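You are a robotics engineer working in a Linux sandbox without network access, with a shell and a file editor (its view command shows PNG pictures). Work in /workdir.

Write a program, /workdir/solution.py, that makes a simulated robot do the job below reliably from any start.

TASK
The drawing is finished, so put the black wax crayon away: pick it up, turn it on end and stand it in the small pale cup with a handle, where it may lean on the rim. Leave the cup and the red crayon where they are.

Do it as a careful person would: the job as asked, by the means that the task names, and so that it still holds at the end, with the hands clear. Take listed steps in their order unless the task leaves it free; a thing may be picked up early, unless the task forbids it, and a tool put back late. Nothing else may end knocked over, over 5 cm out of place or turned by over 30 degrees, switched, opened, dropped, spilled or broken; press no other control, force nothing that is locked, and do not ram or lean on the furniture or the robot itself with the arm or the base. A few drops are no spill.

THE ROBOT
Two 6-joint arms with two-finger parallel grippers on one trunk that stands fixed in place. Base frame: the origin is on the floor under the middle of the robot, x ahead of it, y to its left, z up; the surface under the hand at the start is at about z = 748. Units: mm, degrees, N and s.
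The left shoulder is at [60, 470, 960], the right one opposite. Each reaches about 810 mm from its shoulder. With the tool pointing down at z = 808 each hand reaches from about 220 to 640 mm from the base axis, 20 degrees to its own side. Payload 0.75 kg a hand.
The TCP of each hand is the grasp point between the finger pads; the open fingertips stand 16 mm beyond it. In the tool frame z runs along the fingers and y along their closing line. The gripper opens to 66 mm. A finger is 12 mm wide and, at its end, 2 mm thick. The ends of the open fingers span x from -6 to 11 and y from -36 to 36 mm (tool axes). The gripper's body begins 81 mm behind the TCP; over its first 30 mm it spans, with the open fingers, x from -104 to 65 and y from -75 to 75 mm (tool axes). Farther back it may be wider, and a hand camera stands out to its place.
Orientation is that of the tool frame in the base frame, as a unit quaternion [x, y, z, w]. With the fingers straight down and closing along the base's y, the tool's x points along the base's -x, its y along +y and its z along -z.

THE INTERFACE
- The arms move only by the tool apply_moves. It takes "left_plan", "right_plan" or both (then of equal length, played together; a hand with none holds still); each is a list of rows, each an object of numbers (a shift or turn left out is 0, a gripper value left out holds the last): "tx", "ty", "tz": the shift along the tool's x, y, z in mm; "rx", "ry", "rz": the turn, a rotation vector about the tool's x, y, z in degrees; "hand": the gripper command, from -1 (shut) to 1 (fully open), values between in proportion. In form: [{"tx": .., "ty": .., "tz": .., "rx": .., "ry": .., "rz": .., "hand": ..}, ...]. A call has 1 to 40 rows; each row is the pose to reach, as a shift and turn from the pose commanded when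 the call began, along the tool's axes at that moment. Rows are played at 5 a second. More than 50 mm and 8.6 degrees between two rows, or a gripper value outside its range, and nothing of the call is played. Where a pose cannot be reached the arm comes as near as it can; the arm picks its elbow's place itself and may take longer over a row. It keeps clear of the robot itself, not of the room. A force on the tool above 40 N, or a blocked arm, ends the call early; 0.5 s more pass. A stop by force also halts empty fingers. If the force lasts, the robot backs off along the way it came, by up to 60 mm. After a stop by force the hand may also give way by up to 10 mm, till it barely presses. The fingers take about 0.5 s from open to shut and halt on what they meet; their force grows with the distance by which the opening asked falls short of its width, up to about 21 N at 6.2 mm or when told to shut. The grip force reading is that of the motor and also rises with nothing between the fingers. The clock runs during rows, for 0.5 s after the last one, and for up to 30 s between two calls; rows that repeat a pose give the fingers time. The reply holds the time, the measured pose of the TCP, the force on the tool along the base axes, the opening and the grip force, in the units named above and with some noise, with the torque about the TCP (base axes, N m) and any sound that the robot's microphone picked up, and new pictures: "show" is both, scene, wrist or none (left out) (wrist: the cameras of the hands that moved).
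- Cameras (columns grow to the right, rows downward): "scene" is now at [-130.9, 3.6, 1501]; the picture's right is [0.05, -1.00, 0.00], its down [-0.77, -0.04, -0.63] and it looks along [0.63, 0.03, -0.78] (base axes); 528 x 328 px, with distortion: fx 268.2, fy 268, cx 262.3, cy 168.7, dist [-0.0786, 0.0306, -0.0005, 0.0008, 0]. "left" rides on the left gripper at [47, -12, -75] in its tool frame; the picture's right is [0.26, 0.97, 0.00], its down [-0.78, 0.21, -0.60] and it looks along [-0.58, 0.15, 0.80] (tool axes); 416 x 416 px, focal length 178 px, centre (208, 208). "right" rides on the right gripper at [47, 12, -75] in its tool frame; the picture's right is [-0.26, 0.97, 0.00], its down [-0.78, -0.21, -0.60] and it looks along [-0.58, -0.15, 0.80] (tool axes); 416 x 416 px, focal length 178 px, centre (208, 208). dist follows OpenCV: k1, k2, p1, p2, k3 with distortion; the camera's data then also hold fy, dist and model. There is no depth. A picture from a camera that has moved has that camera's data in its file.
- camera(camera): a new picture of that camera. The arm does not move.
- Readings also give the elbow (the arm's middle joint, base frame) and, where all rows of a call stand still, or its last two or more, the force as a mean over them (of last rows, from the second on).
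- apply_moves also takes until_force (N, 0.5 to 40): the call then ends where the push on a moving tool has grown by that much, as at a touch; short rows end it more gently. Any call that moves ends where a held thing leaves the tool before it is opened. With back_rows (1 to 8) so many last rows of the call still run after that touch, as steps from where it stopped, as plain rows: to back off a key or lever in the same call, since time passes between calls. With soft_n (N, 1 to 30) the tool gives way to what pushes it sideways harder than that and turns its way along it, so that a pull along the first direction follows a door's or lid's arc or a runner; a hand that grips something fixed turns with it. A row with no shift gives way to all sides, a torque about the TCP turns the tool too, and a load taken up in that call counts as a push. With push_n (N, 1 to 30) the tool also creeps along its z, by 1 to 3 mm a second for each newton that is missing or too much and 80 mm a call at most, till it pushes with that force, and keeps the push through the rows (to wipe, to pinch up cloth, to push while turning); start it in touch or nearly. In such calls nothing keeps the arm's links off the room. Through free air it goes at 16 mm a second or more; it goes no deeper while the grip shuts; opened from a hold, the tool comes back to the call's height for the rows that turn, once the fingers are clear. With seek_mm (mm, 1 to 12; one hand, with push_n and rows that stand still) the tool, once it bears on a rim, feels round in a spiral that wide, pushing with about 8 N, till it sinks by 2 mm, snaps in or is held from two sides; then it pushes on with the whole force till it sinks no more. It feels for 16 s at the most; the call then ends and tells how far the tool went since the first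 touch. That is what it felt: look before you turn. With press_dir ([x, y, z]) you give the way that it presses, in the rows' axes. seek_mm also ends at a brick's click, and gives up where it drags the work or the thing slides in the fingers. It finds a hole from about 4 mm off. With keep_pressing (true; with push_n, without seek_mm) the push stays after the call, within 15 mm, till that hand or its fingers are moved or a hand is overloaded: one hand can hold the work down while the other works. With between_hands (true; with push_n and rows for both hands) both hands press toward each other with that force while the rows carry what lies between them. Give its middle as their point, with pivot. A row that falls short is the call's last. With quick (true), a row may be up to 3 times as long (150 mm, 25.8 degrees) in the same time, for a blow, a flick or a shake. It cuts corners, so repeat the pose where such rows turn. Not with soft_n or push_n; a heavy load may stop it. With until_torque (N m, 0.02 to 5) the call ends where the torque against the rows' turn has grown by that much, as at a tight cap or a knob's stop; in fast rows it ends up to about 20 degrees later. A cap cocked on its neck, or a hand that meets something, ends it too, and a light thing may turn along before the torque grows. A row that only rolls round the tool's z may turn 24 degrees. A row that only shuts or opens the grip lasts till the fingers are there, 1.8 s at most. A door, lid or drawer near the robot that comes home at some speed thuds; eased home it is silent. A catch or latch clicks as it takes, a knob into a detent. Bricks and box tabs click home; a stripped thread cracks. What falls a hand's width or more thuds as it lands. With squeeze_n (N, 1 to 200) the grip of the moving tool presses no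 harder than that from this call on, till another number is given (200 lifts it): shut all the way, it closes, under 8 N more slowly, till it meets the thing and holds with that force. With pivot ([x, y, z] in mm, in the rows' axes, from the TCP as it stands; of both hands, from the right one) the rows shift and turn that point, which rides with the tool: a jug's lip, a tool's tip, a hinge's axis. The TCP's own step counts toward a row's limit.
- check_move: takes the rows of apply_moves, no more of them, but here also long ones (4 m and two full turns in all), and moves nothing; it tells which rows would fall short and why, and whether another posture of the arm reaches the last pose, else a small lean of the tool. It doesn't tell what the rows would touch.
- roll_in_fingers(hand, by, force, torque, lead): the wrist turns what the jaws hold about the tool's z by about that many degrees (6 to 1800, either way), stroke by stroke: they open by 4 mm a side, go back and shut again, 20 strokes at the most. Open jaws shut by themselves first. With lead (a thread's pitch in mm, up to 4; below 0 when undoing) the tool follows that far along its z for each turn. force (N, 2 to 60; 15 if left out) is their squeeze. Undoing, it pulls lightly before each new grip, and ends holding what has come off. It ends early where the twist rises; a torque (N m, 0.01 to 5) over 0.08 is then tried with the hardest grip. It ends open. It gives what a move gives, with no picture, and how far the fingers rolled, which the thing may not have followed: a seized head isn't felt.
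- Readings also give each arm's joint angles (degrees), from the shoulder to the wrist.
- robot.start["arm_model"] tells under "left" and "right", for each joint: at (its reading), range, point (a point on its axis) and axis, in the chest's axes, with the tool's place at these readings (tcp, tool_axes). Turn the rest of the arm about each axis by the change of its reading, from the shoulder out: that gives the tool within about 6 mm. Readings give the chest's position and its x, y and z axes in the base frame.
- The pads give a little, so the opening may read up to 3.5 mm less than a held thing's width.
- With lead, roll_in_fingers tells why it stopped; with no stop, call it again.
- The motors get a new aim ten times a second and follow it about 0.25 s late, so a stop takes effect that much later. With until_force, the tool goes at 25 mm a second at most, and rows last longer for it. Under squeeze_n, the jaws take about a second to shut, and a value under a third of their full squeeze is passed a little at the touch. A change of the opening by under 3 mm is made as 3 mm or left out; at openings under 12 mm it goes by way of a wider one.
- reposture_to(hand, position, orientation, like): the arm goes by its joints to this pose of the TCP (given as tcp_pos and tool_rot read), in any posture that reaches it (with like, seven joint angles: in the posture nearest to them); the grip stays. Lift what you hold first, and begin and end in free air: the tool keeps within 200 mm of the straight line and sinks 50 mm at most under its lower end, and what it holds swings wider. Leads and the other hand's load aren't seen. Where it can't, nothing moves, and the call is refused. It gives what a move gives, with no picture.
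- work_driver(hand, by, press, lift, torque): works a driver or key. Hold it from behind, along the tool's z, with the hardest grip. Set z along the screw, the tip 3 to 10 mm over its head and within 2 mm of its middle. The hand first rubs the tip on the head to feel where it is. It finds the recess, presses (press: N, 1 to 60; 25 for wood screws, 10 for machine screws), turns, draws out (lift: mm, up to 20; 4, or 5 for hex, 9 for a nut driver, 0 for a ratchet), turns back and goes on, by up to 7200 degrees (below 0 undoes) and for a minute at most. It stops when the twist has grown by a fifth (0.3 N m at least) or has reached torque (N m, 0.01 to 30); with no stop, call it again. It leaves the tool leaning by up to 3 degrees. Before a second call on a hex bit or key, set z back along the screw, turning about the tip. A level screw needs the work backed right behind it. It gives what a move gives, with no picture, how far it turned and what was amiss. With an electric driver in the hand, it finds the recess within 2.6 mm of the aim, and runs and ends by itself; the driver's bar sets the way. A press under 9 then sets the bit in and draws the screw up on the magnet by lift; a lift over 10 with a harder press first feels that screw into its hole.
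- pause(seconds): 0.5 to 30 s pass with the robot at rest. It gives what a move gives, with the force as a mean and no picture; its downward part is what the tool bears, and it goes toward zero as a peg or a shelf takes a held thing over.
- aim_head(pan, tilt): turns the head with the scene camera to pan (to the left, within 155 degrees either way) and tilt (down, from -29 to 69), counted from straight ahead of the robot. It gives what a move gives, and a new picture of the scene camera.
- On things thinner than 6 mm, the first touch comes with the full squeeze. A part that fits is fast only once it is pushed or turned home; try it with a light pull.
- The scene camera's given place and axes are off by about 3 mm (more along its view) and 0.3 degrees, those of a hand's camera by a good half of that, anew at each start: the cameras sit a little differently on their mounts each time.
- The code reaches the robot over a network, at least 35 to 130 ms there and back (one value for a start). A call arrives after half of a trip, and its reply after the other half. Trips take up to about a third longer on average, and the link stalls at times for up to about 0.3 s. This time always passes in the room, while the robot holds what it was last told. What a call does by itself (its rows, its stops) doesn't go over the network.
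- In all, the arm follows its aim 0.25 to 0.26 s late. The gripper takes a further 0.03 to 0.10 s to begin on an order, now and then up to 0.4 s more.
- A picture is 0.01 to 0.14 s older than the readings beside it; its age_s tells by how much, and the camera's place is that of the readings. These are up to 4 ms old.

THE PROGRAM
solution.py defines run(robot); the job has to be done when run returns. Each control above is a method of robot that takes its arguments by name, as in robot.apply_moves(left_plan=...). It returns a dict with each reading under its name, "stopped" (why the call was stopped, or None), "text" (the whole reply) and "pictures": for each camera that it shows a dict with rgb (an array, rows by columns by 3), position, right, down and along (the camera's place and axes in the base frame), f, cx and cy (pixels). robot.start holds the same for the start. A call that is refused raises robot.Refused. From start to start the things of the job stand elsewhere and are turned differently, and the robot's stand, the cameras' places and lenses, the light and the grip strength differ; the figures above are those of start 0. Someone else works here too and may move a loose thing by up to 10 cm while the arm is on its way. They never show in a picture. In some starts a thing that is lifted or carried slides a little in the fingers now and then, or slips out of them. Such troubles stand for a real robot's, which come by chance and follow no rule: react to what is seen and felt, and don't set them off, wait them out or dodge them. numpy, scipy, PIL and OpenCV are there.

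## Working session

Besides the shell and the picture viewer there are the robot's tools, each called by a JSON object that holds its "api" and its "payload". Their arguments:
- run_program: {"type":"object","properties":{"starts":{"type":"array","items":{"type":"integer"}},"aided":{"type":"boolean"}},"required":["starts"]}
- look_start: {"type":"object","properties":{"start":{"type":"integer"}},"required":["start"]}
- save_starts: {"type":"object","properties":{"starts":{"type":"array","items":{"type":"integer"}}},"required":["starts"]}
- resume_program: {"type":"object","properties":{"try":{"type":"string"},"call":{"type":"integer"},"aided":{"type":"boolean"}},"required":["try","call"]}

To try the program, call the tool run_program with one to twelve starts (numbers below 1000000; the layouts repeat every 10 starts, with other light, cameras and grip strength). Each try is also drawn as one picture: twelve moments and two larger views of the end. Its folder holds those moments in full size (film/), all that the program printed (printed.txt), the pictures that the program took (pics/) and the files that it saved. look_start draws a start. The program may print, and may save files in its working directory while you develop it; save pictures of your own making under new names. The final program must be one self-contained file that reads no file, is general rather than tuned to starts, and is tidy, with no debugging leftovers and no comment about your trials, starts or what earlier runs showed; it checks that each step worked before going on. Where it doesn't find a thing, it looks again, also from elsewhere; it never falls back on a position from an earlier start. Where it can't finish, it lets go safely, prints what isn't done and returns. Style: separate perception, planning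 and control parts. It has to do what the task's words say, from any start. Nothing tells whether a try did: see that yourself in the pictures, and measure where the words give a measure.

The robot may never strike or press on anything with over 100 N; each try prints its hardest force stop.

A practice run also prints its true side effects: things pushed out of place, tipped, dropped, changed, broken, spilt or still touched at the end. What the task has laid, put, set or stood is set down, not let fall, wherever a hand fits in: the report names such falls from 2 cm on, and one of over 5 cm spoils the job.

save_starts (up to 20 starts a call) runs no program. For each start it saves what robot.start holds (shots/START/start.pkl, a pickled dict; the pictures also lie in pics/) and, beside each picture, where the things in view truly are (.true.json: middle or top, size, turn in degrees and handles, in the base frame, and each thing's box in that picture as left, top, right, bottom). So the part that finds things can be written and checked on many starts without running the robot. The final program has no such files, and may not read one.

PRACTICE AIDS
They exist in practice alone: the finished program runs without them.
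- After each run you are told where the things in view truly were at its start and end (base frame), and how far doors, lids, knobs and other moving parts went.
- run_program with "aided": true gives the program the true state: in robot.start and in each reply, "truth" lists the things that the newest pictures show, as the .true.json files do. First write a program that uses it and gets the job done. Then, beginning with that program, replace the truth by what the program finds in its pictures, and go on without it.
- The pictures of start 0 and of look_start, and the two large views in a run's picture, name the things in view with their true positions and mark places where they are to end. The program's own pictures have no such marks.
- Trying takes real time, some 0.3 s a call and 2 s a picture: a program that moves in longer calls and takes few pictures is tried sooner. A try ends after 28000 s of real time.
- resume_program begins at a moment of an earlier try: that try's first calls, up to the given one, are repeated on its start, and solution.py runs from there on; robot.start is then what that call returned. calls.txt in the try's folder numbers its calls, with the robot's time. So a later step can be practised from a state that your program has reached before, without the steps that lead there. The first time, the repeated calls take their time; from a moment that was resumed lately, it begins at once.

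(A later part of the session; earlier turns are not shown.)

```bash
cd /workdir && cat dev/p3_act.py; cat dev/p9_dev.py dev/p8_hooks2.py
```

```text
# ------------------------------------------------------------------- control

ROUNDS = 14                 # of looking at the table and acting on what is seen
ROWS_PER_CALL = 24
HEAD_AIMS = ((0.0, 55.0), (18.0, 42.0), (-18.0, 42.0))      # pan and tilt
WARNINGS = {"out of reach": "a pose was out of reach", "leant on": "the arm has touched something"}


class Setback(Exception):
    """A step didn't work; the job goes on with a new look at the table."""


class Arm:
    """Moves one arm, and knows what it was last told and what it holds."""

    def __init__(self, robot, side):
        self.robot, self.side, self.readings = robot, side, robot.start
        self.kinematics = Kinematics(robot.start["arm_model"][side], np.array(robot.start["chest position"]))
        self.hold = self.hold_as_picked = None
        self.tried = []                 # poses that plans have already used
        self.aim_where_it_is()

    def read(self, name):
        return self.readings[f"{self.side}_{name}"]

    @property
    def position(self):
        return np.array(self.read("tcp_pos"))

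    @property
    def axes(self):
        return Rotation.from_quat(self.read("tool_rot")).as_matrix()

    @property
    def pose(self):
        return replace(self.aim, position=self.position)

    @property
    def has_crayon_between_fingers(self):
        return 5.0 < self.read("opening") < 14.0

    def in_base(self, points):
        return self.position + points @ self.axes.T

    def aim_where_it_is(self):
        """Takes the measured pose for the commanded one, as the robot does after a stop."""
        self.aim_axes = self.axes
        heading, fingers = heading_of(self.aim_axes[:, 1]) + 90.0, self.aim_axes[:, 2]
        self.aim = Pose(self.position, heading, np.degrees(np.arctan2(fingers @ level(heading), -fingers[2])))

    def plan_for(self, rows, opening=None):
        """The rows of a path as the robot takes them: relative to the commanded pose."""
        shifts = (rows[:, :3] - self.aim.position) @ self.aim_axes
        turns = Rotation.from_matrix(self.aim_axes.T @ tool_axes(rows[:, 3], rows[:, 4])).as_rotvec(degrees=True)
        for last, turn in zip(turns, turns[1:]):
            if last @ turn < -90.0 ** 2:
                turn -= 360.0 * unit(turn)      # goes on past half a turn
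        hand = {} if opening is None else {"hand": 2.0 * opening / FULL_OPENING - 1.0}
        return {f"{self.side}_plan": [dict(zip(("tx", "ty", "tz", "rx", "ry", "rz"), row), **hand)
                                      for row in np.c_[shifts, turns].tolist()]}

    def can_follow(self, poses):
        """Whether the robot, too, finds the poses in reach and clear of its body."""
        rows = sample_path([self.aim, *poses], step=80.0, turn=25.0)[1:41]
        return len(rows) == 0 or "fall short" not in self.robot.check_move(**self.plan_for(rows))["text"]

    def follow(self, poses, opening=None, still_rows=1):
        """Goes through the poses; a stop or the loss of the crayon is a setback."""
        path = sample_path([self.aim, *poses])
        path = np.r_[path[1:], path[-1:].repeat(still_rows, 0)]
        for rows in np.array_split(path, np.ceil(len(path) / ROWS_PER_CALL)):
            self.readings = self.robot.apply_moves(**self.plan_for(rows, opening))
            self.aim = Pose(rows[-1, :3], *rows[-1, 3:])
            self.aim_axes = self.aim.axes
            warnings = (meaning for words, meaning in WARNINGS.items() if words in self.readings["text"])
            trouble = self.readings["stopped"] or next(warnings, None)
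            if trouble:
                self.aim_where_it_is()
            if self.hold is not None and not self.has_crayon_between_fingers:
                self.hold, trouble = None, "the crayon has left the fingers"
            if trouble:
                raise Setback(trouble)

    def step_to(self, pose, opening=None):
        """Moves to a pose near by, aiming past it by as much as the soft joints now trail."""
        heading = self.aim.heading + wrap(pose.heading - self.aim.heading)
        self.follow([Pose(self.aim.position + pose.position - self.position, heading, pose.tilt)], opening)

    def reach(self, pose, tolerance, opening=None, tries=3):
        """Steps to a pose until the readings put the hand within the tolerance of it."""
        for _ in range(tries):
            self.step_to(pose, opening)
            if np.linalg.norm(pose.position - self.position) < tolerance:
                break

    def touch_down(self, lowest, easing):
        """Sinks in short steps, to that height at most; True where the hand comes to bear on something.

        The aim is then raised by easing, to take the load off.
        """
        free_forces = []
        for _ in range(30):
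            height = self.position[2]
            if height < lowest:
                break
            self.follow([self.aim.shifted(-2.5 * UP)], still_rows=2)
            force = self.read("mean force")[2]
            if force > np.median(free_forces or [9.0]) + 4.0:
                self.follow([self.aim.shifted(easing * UP)])
                return True
            if height - self.position[2] > 1.8:
                free_forces.append(force)
        return False

    def swing_to(self, pose):
        """Goes to a pose by the joints, for when no straight way leads there."""
        self.readings = self.robot.reposture_to(
            hand=self.side, position=pose.position.tolist(),
            orientation=Rotation.from_matrix(pose.axes).as_quat().tolist(),
            like=self.robot.start[f"{self.side}_joint angles"])
        self.aim_where_it_is()

    def grip(self):
        self.follow([], 0.0, still_rows=4)
        if not self.has_crayon_between_fingers:
            self.let_go(PICK_OPENING)
            raise Setback("the fingers didn't close on the crayon")
        self.hold = self.hold_as_picked = Hold.as_picked(self.aim.tilt)

    def let_go(self, opening):
        self.hold = None
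        self.follow([], opening, still_rows=5)
        if self.read("opening") < opening - 5.0:
            raise Setback("the fingers didn't open")

    def look(self, check_hold=False):
        """A view from the hand's camera, in which the fingers and their load hide what lies behind them."""
        view = View(self.robot.camera(camera=self.side)["pictures"][self.side])
        for hull in finger_hulls(self.read("opening")):
            view.hide(self.in_base(hull))
        if check_hold:
            picked = self.hold_as_picked
            length = free_length(view, self.in_base(picked.pinch), self.axes @ picked.direction)
            if length is not None:
                self.hold = picked.as_seen((view.position - self.position) @ self.axes, length)
        if self.hold is not None:
            view.hide(self.in_base(self.hold.outline()), 2)
        return view


class Job:
    """Looks at the table and acts on what it sees, until the crayon stands in the cup."""

    def __init__(self, robot):
        self.robot = robot
        self.arms = {side: Arm(robot, side) for side in ("left", "right")}
        self.layout = Layout(None, None, [])
        self.failed_at = []             # places of sightings that came to nothing
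        self.crayon_seen_in_cup = False

    @property
    def holder(self):
        return next((arm for arm in self.arms.values() if arm.hold is not None), None)

    @property
    def crayon_was_carried(self):
        return any(arm.hold_as_picked for arm in self.arms.values())

    def planner(self, arm):
        return Planner(arm.kinematics, self.layout, arm.tried)

    def run(self):
        for _ in range(ROUNDS):
            try:
                if self.look_and_act():
                    break
            except (Setback, self.robot.Refused) as setback:
                print(f"Looking again: {setback}.")
        else:
            self.stop_safely()
        print("The black crayon stands in the cup." if self.crayon_seen_in_cup else
              "Not done: the black crayon doesn't stand in the cup.")

    def look_and_act(self):
        """One round; True where it finds the job done."""
        self.park_arms()
        self.survey()
        if self.crayon_seen_in_cup and self.layout.crayon is None:
            return True
        if self.layout.cup is None:
            self.layout.cup = self.scout("cup", self.spot_cup)
        if self.holder is None:
            if self.layout.crayon is None and self.crayon_was_carried and self.look_into_cup():
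                return True
            if self.layout.crayon is None:
                self.layout.crayon = self.look_closer(self.scout("crayon", self.spot_crayon))
            self.fetch()
        if self.holder is not None:
            self.deliver(self.holder)
        return False

    def stop_safely(self):
        """Lays a held crayon down and takes both hands out of the way."""
        for _ in range(4):
            with suppress(Setback, self.robot.Refused):
                self.park_arms()
                if self.holder is None:
                    return
                self.lay_down(self.holder)

    # Travelling

    def travel(self, arm, goal, opening=None, onward=()):
        """Takes the arm to the goal, if there is a way there and on through the onward poses."""
        route = self.planner(arm).route(arm.aim, goal, opening or arm.read("opening"), arm.hold)
        if route is None:
            return False
        if not arm.can_follow(route + [replace(pose, heading=route[-1].heading) for pose in onward]):
            return False
        arm.follow(route, opening)
        return True

    def park(self, arm):
        """Lifts the hand over the things and takes it to its side of the table."""
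        goal = park_pose(arm.kinematics.shoulder)
        if arm.aim.is_like(goal):
            return
        clear = TRAVEL_HEIGHTS[0] + (0.0 if arm.hold is None else 55.0 * (arm.aim.tilt < 0.0))
        with suppress(Setback):
            if arm.position[2] < clear - 15.0:
                arm.follow([arm.aim.raised_to(clear + 10.0)])
        if not self.travel(arm, goal):
            with suppress(Setback):
                arm.follow([arm.aim.shifted(0.25 * (goal.position - arm.position)).raised_to(TRAVEL_HEIGHTS[-1])])
            arm.swing_to(goal)

    def park_arms(self):
        for arm in self.arms.values():
            self.park(arm)

    # Finding the things

    def is_trusted(self, place):
        """False where a hand has twice failed to get at, or to confirm, what was seen from afar."""
        return sum(np.linalg.norm(place - other) < 20.0 for other in self.failed_at) < 2

    def first_trusted(self, crayons):
        return next((crayon for crayon in crayons if self.is_trusted(crayon.centre)), None)

    def survey(self):
        """Finds the things anew with the head's camera, turning it while one of them is missing."""
        cup, crayon, others = None, None, []
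        for pan, tilt in HEAD_AIMS:
            view = View(self.robot.aim_head(pan=pan, tilt=tilt)["pictures"]["scene"])
            black, red = find_crayons(view)
            cup = cup or next((one for one in find_cups(view) if self.is_trusted(one.rim)), None)
            crayon, others = crayon or self.first_trusted(black), others or red
            if cup and (crayon or self.holder or self.crayon_seen_in_cup):
                break
        self.layout = Layout(cup, crayon, others or self.layout.others)

    def spot_cup(self, view):
        return next((cup for cup in find_cups(view) if self.is_trusted(cup.rim) and track_cup(view, cup, 25.0)), None)

    def spot_crayon(self, view):
        return self.first_trusted(seek_crayon(view))

    def scout(self, name, spot):
        """Looks over the table with the free hands until a thing is spotted in one of their views."""
        for arm in self.arms.values():
            poses = scouting_poses(arm.kinematics.shoulder) if arm.hold is None else ()
            views = (arm.look() for pose in poses if self.travel(arm, pose, FULL_OPENING))
            found = next(filter(None, map(spot, views)), None)
            self.park(arm)
            if found:
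                return found
        self.failed_at.clear()
        raise Setback(f"the {name} wasn't found")

    def look_from(self, options):
        """A hand's view from the best pose that can be reached among the (cost, arm, pose) options."""
        for _, arm, pose in ranked(options):
            arm.tried.append(pose)
            if self.travel(arm, pose, FULL_OPENING):
                view = arm.look()
                self.park(arm)
                return view
        raise Setback("no hand can get near enough for a look")

    def look_closer(self, guess):
        """The crayon as seen from near by; a hand's sighting from afar is too rough to plan by."""
        view = self.look_from((cost, arm, pose) for arm in self.arms.values()
                              for cost, pose in self.planner(arm).closer_looks(guess))
        crayon = track_crayon(view, guess, 54.0, 15.0)
        if crayon is None:
            self.failed_at.append(guess.centre)
            raise Setback("the crayon isn't where it was seen")
        return replace(crayon, centre=np.r_[crayon.centre[:2], TABLE_Z + CRAYON_RADIUS])

    def look_into_cup(self):
        """Whether the crayon is seen to stand in the cup."""
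        view = self.look_from((cost, arm, pose) for arm in self.arms.values()
                              for cost, pose in self.planner(arm).looks_into_cup())
        self.crayon_seen_in_cup = stands_in_cup(view, self.confirm_cup(view))
        return self.crayon_seen_in_cup

    def confirm_cup(self, view):
        """The cup as a hand's camera sees it near where the layout has it."""
        cup = track_cup(view, self.layout.cup, 45.0)
        if cup is None:
            self.failed_at.append(self.layout.cup.rim)
            raise Setback("the cup isn't where it was seen")
        return cup

    @staticmethod
    def follow_cup(view, cup, reach):
        """The cup within reach of where the hand's camera last saw it."""
        cup = track_cup(view, cup, reach)
        if cup is None:
            raise Setback("the cup was lost from sight")
        return cup

    # Picking up

    def fetch(self):
        """Picks the crayon up, or, where there is no room for that, moves it into the open."""
        planners = {side: self.planner(arm) for side, arm in self.arms.items()}
        for _, side, pose, stroke in ways_to_fetch(planners, self.layout.crayon):
            arm = self.arms[side]
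            arm.tried.append(pose)
            if self.travel(arm, look_pose(pose), FULL_OPENING, [pose]):
                self.come_down(arm, pose)
                return self.pick_up(arm) if stroke is None else self.move_into_open(arm, stroke)
        self.failed_at.append(self.layout.crayon.centre)
        raise Setback("no hand can get at the crayon")

    def come_down(self, arm, pose):
        """Sets the fingertips on the table at the pose, steering by the crayon as the hand sees it."""
        crayon = self.layout.crayon
        for reach, turn, height in ((45.0, 15.0, 48.0), (22.0, 6.0, 27.0), (12.0, 6.0, 13.0)):
            seen = track_crayon(arm.look(), crayon, reach, turn)
            if seen is None:
                self.failed_at.append(self.layout.crayon.centre)
                raise Setback("the crayon isn't where it was seen")
            self.crayon_seen_in_cup = False
            pose, crayon = pose.following(crayon, seen), seen
            arm.reach(pose.shifted(height * UP), 7.0, PICK_OPENING)
        if not arm.touch_down(pose.position[2] - 12.0, easing=2.5) or arm.position[2] > pose.position[2] + 10.0:
            raise Setback("the fingers didn't meet the table beside the crayon")

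    @staticmethod
    def move_into_open(arm, stroke):
        """Draws the fingertips along the table, with the crayon between them or rolling ahead of them."""
        start, ahead = arm.pose.shifted(1.5 * UP), level(arm.aim.heading)
        if stroke.pinched:
            arm.grip()
        try:
            for drawn in np.linspace(0.0, stroke.length, int(abs(stroke.length) / 8.0) + 1)[1:]:
                arm.step_to(start.shifted(drawn * ahead))
        finally:
            arm.let_go(PICK_OPENING)
        arm.follow([arm.aim.shifted(30.0 * UP - 5.0 * ahead)])

    @staticmethod
    def pick_up(arm):
        arm.grip()
        arm.follow([look_pose(arm.pose).shifted(10.0 * UP)])
        arm.look(check_hold=True)

    # Setting down

    def deliver(self, arm):
        """Stands the held crayon in the cup, or lays it down where this arm can't do that."""
        for _, pose in self.planner(arm).insertions(arm.hold):
            first, *onward = insertion_stages(self.layout.cup, pose).values()
            arm.tried.append(pose)
            if self.travel(arm, first, onward=[*onward, pose]):
                return self.stand_in_cup(arm, self.steer_into_cup(arm, pose.heading, pose.tilt))
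        self.lay_down(arm)

    def steer_into_cup(self, arm, heading, tilt):
        """Brings the crayon's end into the cup by stages, steering by the rim; returns the cup as last seen."""
        planned_pitch = arm.hold.pitch

        def go_to(stage, cup):
            if abs(arm.hold.pitch - planned_pitch) > 14.0:
                raise Setback("the crayon has turned in the fingers")
            pose = insertion_stages(cup, insertion_pose(cup, arm.hold, heading, tilt))[stage]
            arm.reach(pose, 6.0, tries=1 if stage == "deep" else 3)

        def settle_at(stage, cup, reach):
            for _ in range(3):
                go_to(stage, cup)
                earlier, cup = cup, self.follow_cup(arm.look(check_hold=stage == "beside"), cup, reach)
                if np.linalg.norm(cup.rim - earlier.rim) < 0.4 * reach:
                    return cup
            raise Setback("the cup doesn't stand still")

        cup = settle_at("beside", self.confirm_cup(arm.look(check_hold=True)), 25.0)
        go_to("over", cup)      # from here the camera sees too little of the rim to steer by
        return settle_at("deep", settle_at("inside", cup, 15.0), 12.0)

    def stand_in_cup(self, arm, cup):
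        """Sets the crayon on the cup's floor, the fingers staying over the rim, and lets go."""
        arm.touch_down(cup.rim[2] + 9.0 - (arm.axes @ arm.hold.pinch)[2], easing=8.0)
        arm.let_go(RELEASE_OPENING)
        for pose in retreat_poses(arm.pose):
            arm.reach(pose, 10.0)
        view = arm.look()
        self.crayon_seen_in_cup = stands_in_cup(view, self.follow_cup(view, cup, 20.0))

    def lay_down(self, arm):
        """Lays the held crayon on the table, clear of the other things."""
        for _, pose in self.planner(arm).layings(arm.hold):
            if self.travel(arm, look_pose(pose), onward=[pose]):
                arm.reach(pose.shifted(35.0 * UP), 10.0)
                arm.touch_down(pose.position[2] - 35.0, easing=5.0)
                return arm.let_go(PICK_OPENING)
        raise Setback("there is no room to lay the crayon down")


def run(robot):
    Job(robot).run()


import pickle, inspect
np.set_printoptions(precision=1, suppress=True, linewidth=220)
_run = run
DEBUG = {}
class Spy:
    def __init__(s, robot):
        s.robot, s.start, s.Refused = robot, robot.start, robot.Refused
        s.log = [dict(call='start', tag='start', rep=dict(robot.start))]
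        s.txt = open('trace.txt', 'w')
    def note(s, *a): print(*a, file=s.txt, flush=True)
    def flush(s):
        if DEBUG: s.note('    dbg', {k: (np.round(np.array(v[:3], float) * 100) if isinstance(v, tuple) else v) for k, v in DEBUG.items()}); DEBUG.clear()
    def __getattr__(s, name):
        def call(**kw):
            s.flush()
            fr = inspect.currentframe().f_back; names = []; loc = {}
            while fr is not None and fr.f_code.co_name != 'run':
                names.append(fr.f_code.co_name)
                for k, v in fr.f_locals.items():
                    if k in ('stage', 'height', 'cup', 'crayon') and fr.f_code.co_name in ('stand_in_cup', 'steer_into_cup', 'come_down', 'go_to', 'settle_at'): loc.setdefault(k, v)
                    if isinstance(v, Arm): loc.setdefault('arm', v)
                fr = fr.f_back
            tag = '<'.join(n for n in names if n not in ('follow', 'step_to', 'look_and_act', 'park_arms', '<genexpr>'))
            rep = getattr(s.robot, name)(**kw)
            arm = loc.get('arm'); side = arm and arm.side
            e = dict(call=name, tag=tag, side=side, rep=dict(rep), stage=loc.get('stage'), height=loc.get('height'))
            if arm: e.update(aim=arm.aim.as_row(), hold=arm.hold and (arm.hold.pinch, arm.hold.end), arm_readings={k: v for k, v in arm.readings.items() if k != 'pictures'})
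            if loc.get('cup') is not None: e['cup'] = (loc['cup'].rim, loc['cup'].axis)
            s.log.append(e)
            line = [len(s.log) - 1, name, tag, side, rep.get('time_s')]
            if name == 'apply_moves':
                line += [len(kw[side + '_plan']), np.array(rep[side + '_tcp_pos']), 'F', np.array(rep[side + '_wrist_force']), 'o', rep[side + '_opening']]
                line += [l for l in rep['text'].split('\n') if not l.startswith(('time_s', 'left', 'right', 'chest', 'head')) or 'reach' in l]
            if name == 'check_move': line.append(rep['text'][:200])
            if name in ('camera', 'aim_head'):
                if loc.get('cup') is not None: line += ['cup', loc['cup'].rim]
                if loc.get('crayon') is not None: line += ['cr', loc['crayon'].centre, round(loc['crayon'].heading)]
                line += [(t.get('centre', t.get('top')), t['yaw'], t.get('tilt')) for t in rep.get('truth') or [] if t['name'] == 'wax crayon' and t['yaw'] != -170 or 'top' in t]
            s.note(*line)
            return rep
        return call
def run(robot):
    spy = Spy(robot)
    try: _run(spy)
    finally:
        spy.flush(); pickle.dump(spy.log, open('log.pkl', 'wb'))


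_plain = run
def run(robot):
    st = robot.start
    me = np.r_[st['left_tcp_pos'], st['right_tcp_pos'], st['pictures']['scene']['position']]
    modes = ['drop_travel', 'drop_cup1', 'drop_travel', 'drop_cup1', 'turn', 'drop_lift', 'drop_travel']
    mode = modes[int(abs(me).sum() * 10) % len(modes)]
    print('HOOK', mode)
    fired = []
    def once():
        if fired: return False
        fired.append(1); return True
    def slip(arm):
        arm.readings = arm.robot.apply_moves(**{arm.side + '_plan': [{'hand': -0.4}] * 3})
        arm.readings = arm.robot.apply_moves(**{arm.side + '_plan': [{'hand': -1.0}] * 3})
    class J(Job):
        def deliver(s, arm):
            if mode == 'lay' and once(): return s.lay_down(arm)
            if mode == 'wrongcup' and once(): s.layout.cup = replace(s.layout.cup, rim=s.layout.cup.rim + (45, -60, 0))
            if mode == 'drop_lift' and once(): slip(arm)
            if mode == 'swing_hold' and once():
                s.block = True; raise Setback('hook')
            return super().deliver(arm)
        def steer_into_cup(s, arm, heading, tilt):
            if mode == 'drop_travel' and once(): slip(arm)
            return super().steer_into_cup(arm, heading, tilt)
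        def follow_cup(s, view, cup, reach):
            if (mode == 'drop_cup' and reach == 15.0 or mode == 'drop_cup1' and reach == 25.0) and once(): slip(s.holder)
            return Job.follow_cup(view, cup, reach)
        def stand_in_cup(s, arm, cup):
            super().stand_in_cup(arm, cup)
            if mode == 'swing' and once(): s.block = True
        def travel(s, arm, goal, opening=None, onward=()):
            if getattr(s, 'block', False):
                s.block = False; return False
            return super().travel(arm, goal, opening, onward)
        def pick_up(s, arm):
            if mode == 'turn' and once():
                arm.grip()
                arm.follow([replace(arm.aim.shifted(6 * UP), tilt=arm.aim.tilt - 24)], still_rows=2)
                arm.follow([look_pose(replace(arm.pose, tilt=arm.aim.tilt + 24)).shifted(10.0 * UP)])
                return arm.look(check_hold=True)
            return Job.pick_up(arm)
    J(robot).run()
```

```bash
cd /workdir && cat dev/p0_head.py dev/p1_see.py dev/p2_plan.py dev/p3_act.py dev/p8_hooks2.py dev/p9_dev.py > solution.py && python3 -c "import solution" && sed -n 1,45p dev/p8_hooks.py | head -12
```

```text
KEYS = {43: ('lay', [338.8, 103.1, 972.5, 319.6, -151.8, 1057.5, -140.0, 18.6, 1492.6]), 44: ('drop_travel', [353.9, 18.6, 1013.1, 351.3, -406.7, 1048.5, -142.9, -9.5, 1487.7]), 45: ('drop_cup', [358.2, 322.5, 962.9, 352.4, -32.4, 976.2, -133.5, 29.6, 1505.6]), 46: ('swing', [267.0, 113.7, 1069.8, 333.1, -119.4, 988.6, -139.6, -19.4, 1493.3]), 47: ('wrongcup', [340.1, 99.4, 1031.9, 403.1, -211.8, 993.3, -141.9, 16.7, 1490.1]), 48: ('turn', [381.3, 402.6, 1021.3, 352.9, -22.5, 972.0, -148.2, 13.6, 1483.6]), 49: ('drop_lift', [399.4, 292.4, 994.3, 341.4, -92.3, 997.7, -130.2, -10.4, 1502.9]), 51: ('drop_cup1',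 [280.4, 76.0, 1046.7, 369.0, -196.1, 990.8, -142.7, -35.1, 1497.0]), 52: ('lay', [295.2, 381.6, 1034.7, 405.6, -576.3, 968.7, -153.6, 35.8, 1487.3]), 54: ('swing_hold', [288.8, -16.2, 938.8, 389.5, -417.0, 1046.1, -135.9, 16.7, 1496.7]), 59: ('drop_travel', [364.7, 204.5, 984.0, 348.9, -56.5, 971.3, -139.7, -10.7, 1491.1]), 61: ('turn', [336.8, 110.7, 1044.4, 345.3, -235.9, 1063.1, -130.4, -7.2, 1502.0])}
_plain = run
def run(robot):
    st = robot.start
    me = np.r_[st['left_tcp_pos'], st['right_tcp_pos'], st['pictures']['scene']['position']]
    mode = min(KEYS.values(), key=lambda mk: np.linalg.norm(me - mk[1]))[0]
    print('HOOK', mode)
    fired = []
    def once():
        if fired: return False
```

{"api": "run_program", "payload": {"starts": [135,136,137,138,139,140,141,142,143,144], "aided": true}}

```text
start 135: the program ran to its end; ended at 146 s after 111 calls; force stops 0; side effects: none; picture: runs/030_start135/film.png
truly, at the start (base frame, mm): wax crayon middle [270.0, 131.0, 753.0], turned 34.0 degrees; espresso cup top [376.0, 91.0, 755.0], turned 24.0 degrees; wax crayon middle [340.0, -92.0, 753.0], turned -170.0 degrees; espresso cup middle [392.0, 98.0, 777.0], turned 24.0 degrees; cut glass vase middle [770.0, -55.0, 866.0], turned 90.0 degrees
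truly, at the end (base frame, mm): wax crayon middle [374.0, 75.0, 796.0], turned -113.0 degrees; espresso cup top [376.0, 91.0, 755.0], turned 24.0 degrees; espresso cup middle [392.0, 98.0, 777.0], turned 24.0 degrees; wax crayon middle [340.0, -92.0, 753.0], turned -170.0 degrees
HOOK drop_travel
Looking again: the crayon has left the fingers.
The black crayon stands in the cup.

start 136: the program ran to its end; ended at 122 s after 93 calls; force stops 0; side effects: none; picture: runs/030_start136/film.png
truly, at the start (base frame, mm): wax crayon middle [269.0, -49.0, 753.0], turned 60.0 degrees; espresso cup top [403.0, 84.0, 755.0], turned 22.0 degrees; wax crayon middle [390.0, -165.0, 753.0], turned -170.0 degrees; espresso cup middle [419.0, 91.0, 777.0], turned 22.0 degrees
truly, at the end (base frame, mm): wax crayon middle [409.0, 95.0, 797.0], turned 5.0 degrees; espresso cup top [403.0, 84.0, 755.0], turned 22.0 degrees; wax crayon middle [390.0, -165.0, 753.0], turned -170.0 degrees; espresso cup middle [419.0, 91.0, 777.0], turned 22.0 degrees
HOOK drop_cup1
Looking again: the crayon isn't where it was seen.
Looking again: the crayon has left the fingers.
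The black crayon stands in the cup.

start 137: the program ran to its end; ended at 75 s after 58 calls; force stops 0; side effects: none; picture: runs/030_start137/film.png
truly, at the start (base frame, mm): wax crayon middle [384.0, -207.0, 753.0], turned 124.0 degrees; espresso cup top [286.0, 110.0, 755.0], turned 147.0 degrees; espresso cup middle [271.0, 120.0, 777.0], turned 147.0 degrees; wax crayon middle [340.0, -293.0, 753.0], turned -170.0 degrees
truly, at the end (base frame, mm): wax crayon middle [285.0, 113.0, 788.0], turned -175.0 degrees; espresso cup top [286.0, 110.0, 755.0], turned 147.0 degrees; wax crayon middle [340.0, -293.0, 753.0], turned -170.0 degrees; espresso cup middle [271.0, 120.0, 777.0], turned 147.0 degrees
HOOK turn
The black crayon stands in the cup.

start 138: the program ran to its end; ended at 335 s after 227 calls; force stops 0; side effects: none; picture: runs/030_start138/film.png
truly, at the start (base frame, mm): wax crayon middle [375.0, 50.0, 753.0], turned -135.0 degrees; espresso cup top [356.0, 210.0, 755.0], turned -19.0 degrees; wax crayon middle [340.0, -52.0, 753.0], turned -170.0 degrees; espresso cup middle [372.0, 205.0, 777.0], turned -19.0 degrees
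truly, at the end (base frame, mm): wax crayon middle [351.0, 204.0, 797.0], turned 64.0 degrees; espresso cup top [351.0, 211.0, 755.0], turned -19.0 degrees; espresso cup middle [367.0, 205.0, 777.0], turned -19.0 degrees
HOOK drop_travel
Looking again: the crayon has left the fingers.
Looking again: the fingers didn't meet the table beside the crayon.
Looking again: the fingers didn't meet the table beside the crayon.
The black crayon stands in the cup.

start 139: the program ran to its end; ended at 174 s after 109 calls; force stops 0; side effects: none; picture: runs/030_start139/film.png
truly, at the start (base frame, mm): wax crayon middle [306.0, -14.0, 753.0], turned -14.0 degrees; espresso cup top [328.0, 117.0, 755.0], turned -92.0 degrees; espresso cup middle [327.0, 100.0, 777.0], turned -92.0 degrees; wax crayon middle [309.0, -301.0, 753.0], turned -170.0 degrees
truly, at the end (base frame, mm): wax crayon middle [315.0, 107.0, 794.0], turned -58.0 degrees; espresso cup top [324.0, 119.0, 755.0], turned -84.0 degrees; wax crayon middle [309.0, -301.0, 753.0], turned -170.0 degrees; espresso cup middle [326.0, 101.0, 777.0], turned -84.0 degrees
HOOK drop_cup1
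Looking again: the crayon has left the fingers.
Looking again: no hand can get at the crayon.
Looking again: no hand can get at the crayon.
The black crayon stands in the cup.

start 140: the program ran to its end; ended at 117 s after 83 calls; force stops 0; side effects: none; picture: runs/030_start140/film.png
truly, at the start (base frame, mm): wax crayon middle [301.0, -27.0, 753.0], turned 77.0 degrees; espresso cup top [415.0, 116.0, 755.0], turned 92.0 degrees; espresso cup middle [414.0, 133.0, 777.0], turned 92.0 degrees; wax crayon middle [340.0, -318.0, 753.0], turned -170.0 degrees
truly, at the end (base frame, mm): wax crayon middle [429.0, 126.0, 797.0], turned 52.0 degrees; espresso cup top [415.0, 116.0, 755.0], turned 92.0 degrees; wax crayon middle [340.0, -318.0, 753.0], turned -170.0 degrees; espresso cup middle [414.0, 133.0, 777.0], turned 92.0 degrees
HOOK drop_travel
Looking again: the crayon has left the fingers.
The black crayon stands in the cup.

start 141: the program ran to its end; ended at 121 s after 94 calls; force stops 0; side effects: none; picture: runs/030_start141/film.png
truly, at the start (base frame, mm): wax crayon middle [376.0, -103.0, 753.0], turned 47.0 degrees; espresso cup top [248.0, 45.0, 755.0], turned -120.0 degrees; espresso cup middle [239.0, 30.0, 777.0], turned -120.0 degrees; wax crayon middle [343.0, -301.0, 753.0], turned -170.0 degrees
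truly, at the end (base frame, mm): wax crayon middle [248.0, 48.0, 788.0], turned -180.0 degrees; wax crayon middle [343.0, -301.0, 753.0], turned -170.0 degrees
HOOK drop_lift
Looking again: the crayon has left the fingers.
Looking again: the crayon isn't where it was seen.
The black crayon stands in the cup.

start 142: the program ran to its end; ended at 99 s after 82 calls; force stops 0; side effects: espresso cup was pushed out of place; picture: runs/030_start142/film.png
truly, at the start (base frame, mm): wax crayon middle [457.0, 59.0, 753.0], turned -11.0 degrees; espresso cup top [387.0, 352.0, 755.0], turned -103.0 degrees; wax crayon middle [340.0, -78.0, 753.0], turned -170.0 degrees; espresso cup middle [383.0, 335.0, 777.0], turned -103.0 degrees
truly, at the end (base frame, mm): wax crayon middle [375.0, 366.0, 794.0], turned -85.0 degrees; espresso cup top [364.0, 361.0, 755.0], turned -58.0 degrees; espresso cup middle [373.0, 346.0, 777.0], turned -58.0 degrees; wax crayon middle [340.0, -78.0, 753.0], turned -170.0 degrees
HOOK drop_lift
Looking again: the crayon has left the fingers.
The black crayon stands in the cup.

start 143: the program ran to its end; ended at 689 s after 407 calls; force stops 0; side effects: none; picture: runs/030_start143/film.png
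truly, at the start (base frame, mm): wax crayon middle [307.0, -81.0, 753.0], turned -111.0 degrees; espresso cup top [458.0, -12.0, 755.0], turned -63.0 degrees; wax crayon middle [471.0, -251.0, 753.0], turned -170.0 degrees; espresso cup middle [466.0, -27.0, 777.0], turned -63.0 degrees; cut glass vase middle [770.0, -55.0, 866.0], turned 90.0 degrees; mixed bouquet middle [771.0, -40.0, 1038.0], turned 90.0 degrees
truly, at the end (base frame, mm): wax crayon middle [467.0, 2.0, 793.0], turned 79.0 degrees; espresso cup top [464.0, -8.0, 755.0], turned -62.0 degrees; wax crayon middle [471.0, -251.0, 753.0], turned -170.0 degrees
HOOK drop_cup1
Looking again: the crayon has left the fingers.
Looking again: no hand can get at the crayon.
Looking again: no hand can get at the crayon.
Looking again: no hand can get at the crayon.
Looking again: no hand can get at the crayon.
Looking again: no hand can get at the crayon.
Looking again: no hand can get at the crayon.
The black crayon stands in the cup.

start 144: the program ran to its end; ended at 665 s after 355 calls; force stops 0; side effects: none; picture: runs/030_start144/film.png
truly, at the start (base frame, mm): wax crayon middle [330.0, -246.0, 753.0], turned -69.0 degrees; espresso cup top [277.0, 10.0, 755.0], turned -150.0 degrees; espresso cup middle [262.0, 1.0, 777.0], turned -150.0 degrees; wax crayon middle [340.0, -328.0, 753.0], turned -170.0 degrees
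truly, at the end (base frame, mm): wax crayon middle [311.0, -56.0, 790.0], turned 19.0 degrees; wax crayon middle [340.0, -328.0, 753.0], turned -170.0 degrees
HOOK drop_travel
Looking again: the crayon has left the fingers.
Looking again: the crayon isn't where it was seen.
Looking again: the crayon isn't where it was seen.
Looking again: the crayon isn't where it was seen.
Looking again: the crayon isn't where it was seen.
Looking again: the crayon isn't where it was seen.
Looking again: the crayon wasn't found.
Looking again: the crayon isn't where it was seen.
Looking again: the crayon isn't where it was seen.
Looking again: the crayon isn't where it was seen.
Looking again: the crayon isn't where it was seen.
Looking again: the crayon isn't where it was seen.
Looking again: the crayon isn't where it was seen.
Looking again: the crayon wasn't found.
Not done: the black crayon doesn't stand in the cup.
```

```bash
cd /workdir && cut -c1-260 runs/030_start142/trace.txt | sed -n 1,90p
```

```text
1 check_move can_follow<travel<travel<park left None every row is in reach
2 apply_moves travel<travel<park left 1.5 4 [321.6 432.8 998.3] F [11.9 -1.1  4. ] o 66.0
3 check_move can_follow<travel<travel<park right None every row is in reach
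4 apply_moves travel<travel<park right 5.7 17 [ 321.4 -432.2  996.6] F [12.5  3.   1. ] o 66.0
5 aim_head survey None 6.8 ([457.0, 59.0, 753.0], -11.0, 0) ([387.0, 352.0, 755.0], -103.0, None)
6 check_move can_follow<travel<travel<fetch left None every row is in reach
7 apply_moves travel<travel<fetch left 11.6 13 [397.3 266.7 921.1] F [-11.1   8.5  -0.1] o 66.0
8 apply_moves travel<travel<fetch left 14.5 12 [465.6 121.9 853. ] F [-13.1   8.2   1.8] o 66.0
9 camera look<come_down<fetch left None cr [457.9  55.1 753.5] 78 ([457.0, 59.0, 753.0], -11.0, 0) ([387.0, 352.0, 755.0], -103.0, None)
10 apply_moves reach<come_down<fetch left 16.1 3 [465.1  85.4 810.7] F [-12.8  10.2   4.1] o 39.9
11 camera look<come_down<fetch left None cr [456.8  55.  752.2] 77 ([457.0, 59.0, 753.0], -11.0, 0) ([387.0, 352.0, 755.0], -103.0, None)
12 apply_moves reach<come_down<fetch left 17.2 2 [466.8  84.  795. ] F [-2.6  1.6  4.6] o 39.9
13 camera look<come_down<fetch left None cr [458.5  58.5 752.5] 77 ([457.0, 59.0, 753.0], -11.0, 0) ([387.0, 352.0, 755.0], -103.0, None)
14 apply_moves reach<come_down<fetch left 18.4 2 [464.   85.5 778.7] F [ 3.7 -1.7  6.1] o 39.9
15 apply_moves touch_down<come_down<fetch left 19.5 3 [464.1  85.7 775.9] F [ 3.8 -2.   5.2] o 39.9
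16 apply_moves touch_down<come_down<fetch left 20.7 3 [463.7  85.8 772.8] F [ 3.8 -1.7  4.9] o 39.9
17 apply_moves touch_down<come_down<fetch left 21.9 3 [462.9  86.1 769.4] F [-1.2  0.9  6. ] o 39.9
18 apply_moves touch_down<come_down<fetch left 23.0 3 [463.3  86.1 767.5] F [ 1.4 -0.6  6.7] o 40.2
19 apply_moves touch_down<come_down<fetch left 24.2 3 [463.5  86.1 767.5] F [-5.7  5.6  9.1] o 40.5
20 apply_moves touch_down<come_down<fetch left 25.4 3 [463.8  86.1 767.5] F [-9.7  8.9 13.4] o 40.8
21 apply_moves touch_down<come_down<fetch left 26.3 2 [464.1  86.  767.4] F [-11.    8.9  10.7] o 41.1
22 apply_moves grip<pick_up<pick_up<fetch left 27.9 4 [461.2  84.3 767.1] F [-10.3   8.1  10.5] o 9.9
23 apply_moves pick_up<pick_up<fetch left 29.5 5 [462.3 120.  847.9] F [12.7 -9.5 -6.1] o 9.6
24 camera look<pick_up<pick_up<fetch left None ([458.0, 95.0, 833.0], -3.0, 3) ([387.0, 352.0, 755.0], -103.0, None)
25 apply_moves slip<deliver left 30.9 3 [462.7 121.2 847.8] F [ 15.3 -10.5  -5.5] o 19.8
26 apply_moves slip<deliver left 32.3 3 [462.4 121.5 847.8] F [ 15.1 -10.3  -5.7] o 0.0
27 check_move can_follow<travel<travel<deliver<deliver left None every row is in reach
28 apply_moves travel<travel<deliver<deliver left 36.2 15 [356.3 282.2 892.9] F [  8.3 -11.1  -4. ] o 0.0
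29 check_move can_follow<travel<travel<park left None every row is in reach
30 apply_moves travel<travel<park left 39.2 11 [318.5 432.2 997.9] F [-6.2 -1.  -6.7] o 0.0
31 aim_head survey None 40.2 ([458.0, 95.0, 754.0], -3.0, 3) ([387.0, 352.0, 755.0], -103.0, None)
32 check_move can_follow<travel<travel<fetch left None every row is in reach
33 apply_moves travel<travel<fetch left 46.5 21 [462.8 156.7 847.5] F [ 9.9 -5.4  1. ] o 66.0
34 camera look<come_down<fetch left None cr [459.9  91.  753.5] 87 ([458.0, 95.0, 754.0], -3.0, 3) ([387.0, 352.0, 755.0], -103.0, None)
35 apply_moves reach<come_down<fetch left 48.0 3 [462.  122.2 816.2] F [-11.5   9.1   4. ] o 39.9
36 camera look<come_down<fetch left None cr [458.3  90.3 751.9] 86 ([458.0, 95.0, 754.0], -3.0, 3) ([387.0, 352.0, 755.0], -103.0, None)
37 apply_moves reach<come_down<fetch left 49.1 2 [464.1 120.3 795. ] F [-3.2  2.6  5.3] o 39.9
38 camera look<come_down<fetch left None cr [459.9  93.6 752.3] 86 ([458.0, 95.0, 754.0], -3.0, 3) ([387.0, 352.0, 755.0], -103.0, None)
39 apply_moves reach<come_down<fetch left 50.2 2 [462.1 122.  779.5] F [ 4.  -2.1  5.5] o 39.9
40 apply_moves touch_down<come_down<fetch left 51.4 3 [461.4 122.5 775. ] F [-2.9  2.3  4.9] o 39.9
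41 apply_moves touch_down<come_down<fetch left 52.6 3 [461.4 122.4 772.9] F [-0.9  0.3  4.6] o 39.9
42 apply_moves touch_down<come_down<fetch left 53.8 3 [461.5 122.6 769.7] F [0.  0.8 5. ] o 39.9
43 apply_moves touch_down<come_down<fetch left 55.0 3 [461.4 122.8 767.3] F [-2.9  1.6  6.9] o 40.2
44 apply_moves touch_down<come_down<fetch left 56.1 3 [461.7 122.8 767.2] F [-9.5  7.3  9.3] o 40.5
45 apply_moves touch_down<come_down<fetch left 57.1 2 [461.7 122.8 767.2] F [-3.5  3.4  7.2] o 40.8
46 apply_moves grip<pick_up<pick_up<fetch left 58.6 4 [459.9 121.9 767.3] F [-8.1  4.8  6.5] o 9.6
47 apply_moves pick_up<pick_up<fetch left 60.2 5 [461.2 157.8 849.7] F [14.6 -8.5 -6.4] o 9.6
48 camera look<pick_up<pick_up<fetch left None ([457.0, 131.0, 835.0], -3.0, 17) ([387.0, 352.0, 755.0], -103.0, None)
49 check_move can_follow<travel<travel<deliver<deliver left None every row is in reach
50 apply_moves travel<travel<deliver<deliver left 64.6 17 [334.2 297.8 896. ] F [ 7.6 -9.7 -3.7] o 9.6
51 camera look<steer_into_cup<steer_into_cup<deliver<deliver left None ([336.0, 288.0, 871.0], -87.0, 72) ([387.0, 352.0, 755.0], -103.0, None)
52 apply_moves reach<go_to<settle_at<steer_into_cup<steer_into_cup<deliver<deliver left 67.2 5 [380.  376.1 873.8] F [ 1.5 -3.2  4.3] o 9.6
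53 apply_moves reach<go_to<settle_at<steer_into_cup<steer_into_cup<deliver<deliver left 68.2 2 [380.1 377.2 867.4] F [ 0.8 -3.5  6.1] o 9.6
54 camera look<settle_at<steer_into_cup<steer_into_cup<deliver<deliver left None cup [408.5 389.5 778. ] ([381.0, 366.0, 841.0], -87.0, 72) ([386.0, 354.0, 755.0], -99.0, None)
55 apply_moves reach<go_to<settle_at<steer_into_cup<steer_into_cup<deliver<deliver left 70.0 2 [363.  362.8 865.2] F [ 6.8 -1.  -7.2] o 9.6
56 apply_moves reach<go_to<settle_at<steer_into_cup<steer_into_cup<deliver<deliver left 71.0 2 [361.2 362.7 870.3] F [  0.9   2.3 -10.2] o 9.6
57 camera look<settle_at<steer_into_cup<steer_into_cup<deliver<deliver left None cup [401.2 366.2 787.9] ([362.0, 353.0, 844.0], -87.0, 70) ([364.0, 361.0, 755.0], -58.0, None)
58 apply_moves reach<go_to<settle_at<steer_into_cup<steer_into_cup<deliver<deliver left 73.2 3 [344.1 358.8 899.6] F [10.6 -6.6 -5.3] o 9.6
59 apply_moves reach<go_to<settle_at<steer_into_cup<steer_into_cup<deliver<deliver left 74.1 2 [340.7 363.1 895.7] F [ 5.3 -8.4 -1.4] o 9.6
60 camera look<settle_at<steer_into_cup<steer_into_cup<deliver<deliver left None cup [363.5 372.6 804.3] ([342.0, 354.0, 871.0], -87.0, 71) ([364.0, 361.0, 755.0], -58.0, None)
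61 apply_moves reach<go_to<steer_into_cup<steer_into_cup<deliver<deliver left 76.1 3 [369.9 375.3 887.7] F [-10.1   3.6   3.5] o 9.6
62 apply_moves reach<go_to<settle_at<steer_into_cup<steer_into_cup<deliver<deliver left 77.1 2 [376.4 371.1 861.3] F [ 0.3 -2.9  6.2] o 9.6
63 apply_moves reach<go_to<settle_at<steer_into_cup<steer_into_cup<deliver<deliver left 78.1 2 [372.4 374.3 857.9] F [ 2.5 -2.3  4.5] o 9.6
64 camera look<settle_at<steer_into_cup<steer_into_cup<deliver<deliver left None cup [361.6 372.3 803.4] ([373.0, 364.0, 831.0], -87.0, 71) ([364.0, 361.0, 755.0], -58.0, None)
65 apply_moves reach<go_to<settle_at<steer_into_cup<steer_into_cup<deliver<deliver left 79.6 2 [373.  374.  842.3] F [ 0.3 -3.4  5.6] o 9.6
66 camera look<settle_at<steer_into_cup<steer_into_cup<deliver<deliver left None cup [364.7 372.5 805.7] ([373.0, 363.0, 815.0], -87.0, 71) ([364.0, 361.0, 755.0], -58.0, None)
67 apply_moves touch_down<stand_in_cup<stand_in_cup<deliver<deliver left 81.5 3 [372.7 374.6 839. ] F [ 1.3 -1.8  5.3] o 9.6
68 apply_moves touch_down<stand_in_cup<stand_in_cup<deliver<deliver left 82.6 3 [372.9 374.6 837. ] F [ 1.2 -2.6  5. ] o 9.6
69 apply_moves touch_down<stand_in_cup<stand_in_cup<deliver<deliver left 83.8 3 [373.  374.7 835.2] F [ 0.2 -2.5  4.9] o 9.6
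70 apply_moves touch_down<stand_in_cup<stand_in_cup<deliver<deliver left 85.0 3 [373.1 374.8 831.7] F [ 1.1 -1.6  5.6] o 9.6
71 apply_moves touch_down<stand_in_cup<stand_in_cup<deliver<deliver left 86.1 3 [372.9 375.2 828.8] F [ 1.7 -2.8  5.7] o 9.6
72 apply_moves touch_down<stand_in_cup<stand_in_cup<deliver<deliver left 87.3 3 [372.6 375.5 826.4] F [-0.2 -1.7  5.6] o 9.6
73 apply_moves touch_down<stand_in_cup<stand_in_cup<deliver<deliver left 88.5 3 [372.6 375.3 823.7] F [-1.2 -1.7  5.9] o 9.6
74 apply_moves touch_down<stand_in_cup<stand_in_cup<deliver<deliver left 89.6 3 [373.2 374.9 823.1] F [-0.1  0.5 10. ] o 9.6
75 apply_moves touch_down<stand_in_cup<stand_in_cup<deliver<deliver left 90.6 2 [370.2 377.3 822.9] F [ 5.2 -3.7 -8.5] o 9.6
76 apply_moves let_go<stand_in_cup<stand_in_cup<deliver<deliver left 93.0 5 [370.  377.5 822.8] F [ 1.2 -1.5 -1.3] o 21.6
77 apply_moves reach<stand_in_cup<stand_in_cup<deliver<deliver left 94.0 2 [367.6 378.3 844.3] F [ 0.4 -0.1 -9.3] o 21.6
78 apply_moves reach<stand_in_cup<stand_in_cup<deliver<deliver left 95.2 3 [344.9 366.9 889. ] F [ 7.8 -1.9 -7.7] o 21.6
79 camera look<stand_in_cup<stand_in_cup<deliver<deliver left None cup [365.8 372.5 805.3] ([375.0, 366.0, 794.0], -85.0, 61) ([364.0, 361.0, 755.0], -58.0, None)
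80 check_move can_follow<travel<travel<park left None every row is in reach
81 apply_moves travel<travel<park left 98.4 9 [ 318.5  432.6 1000.4] F [-10.4   0.4  -6.4] o 21.6
82 aim_head survey None 99.5 ([375.0, 366.0, 794.0], -85.0, 61) ([364.0, 361.0, 755.0], -58.0, None)
```

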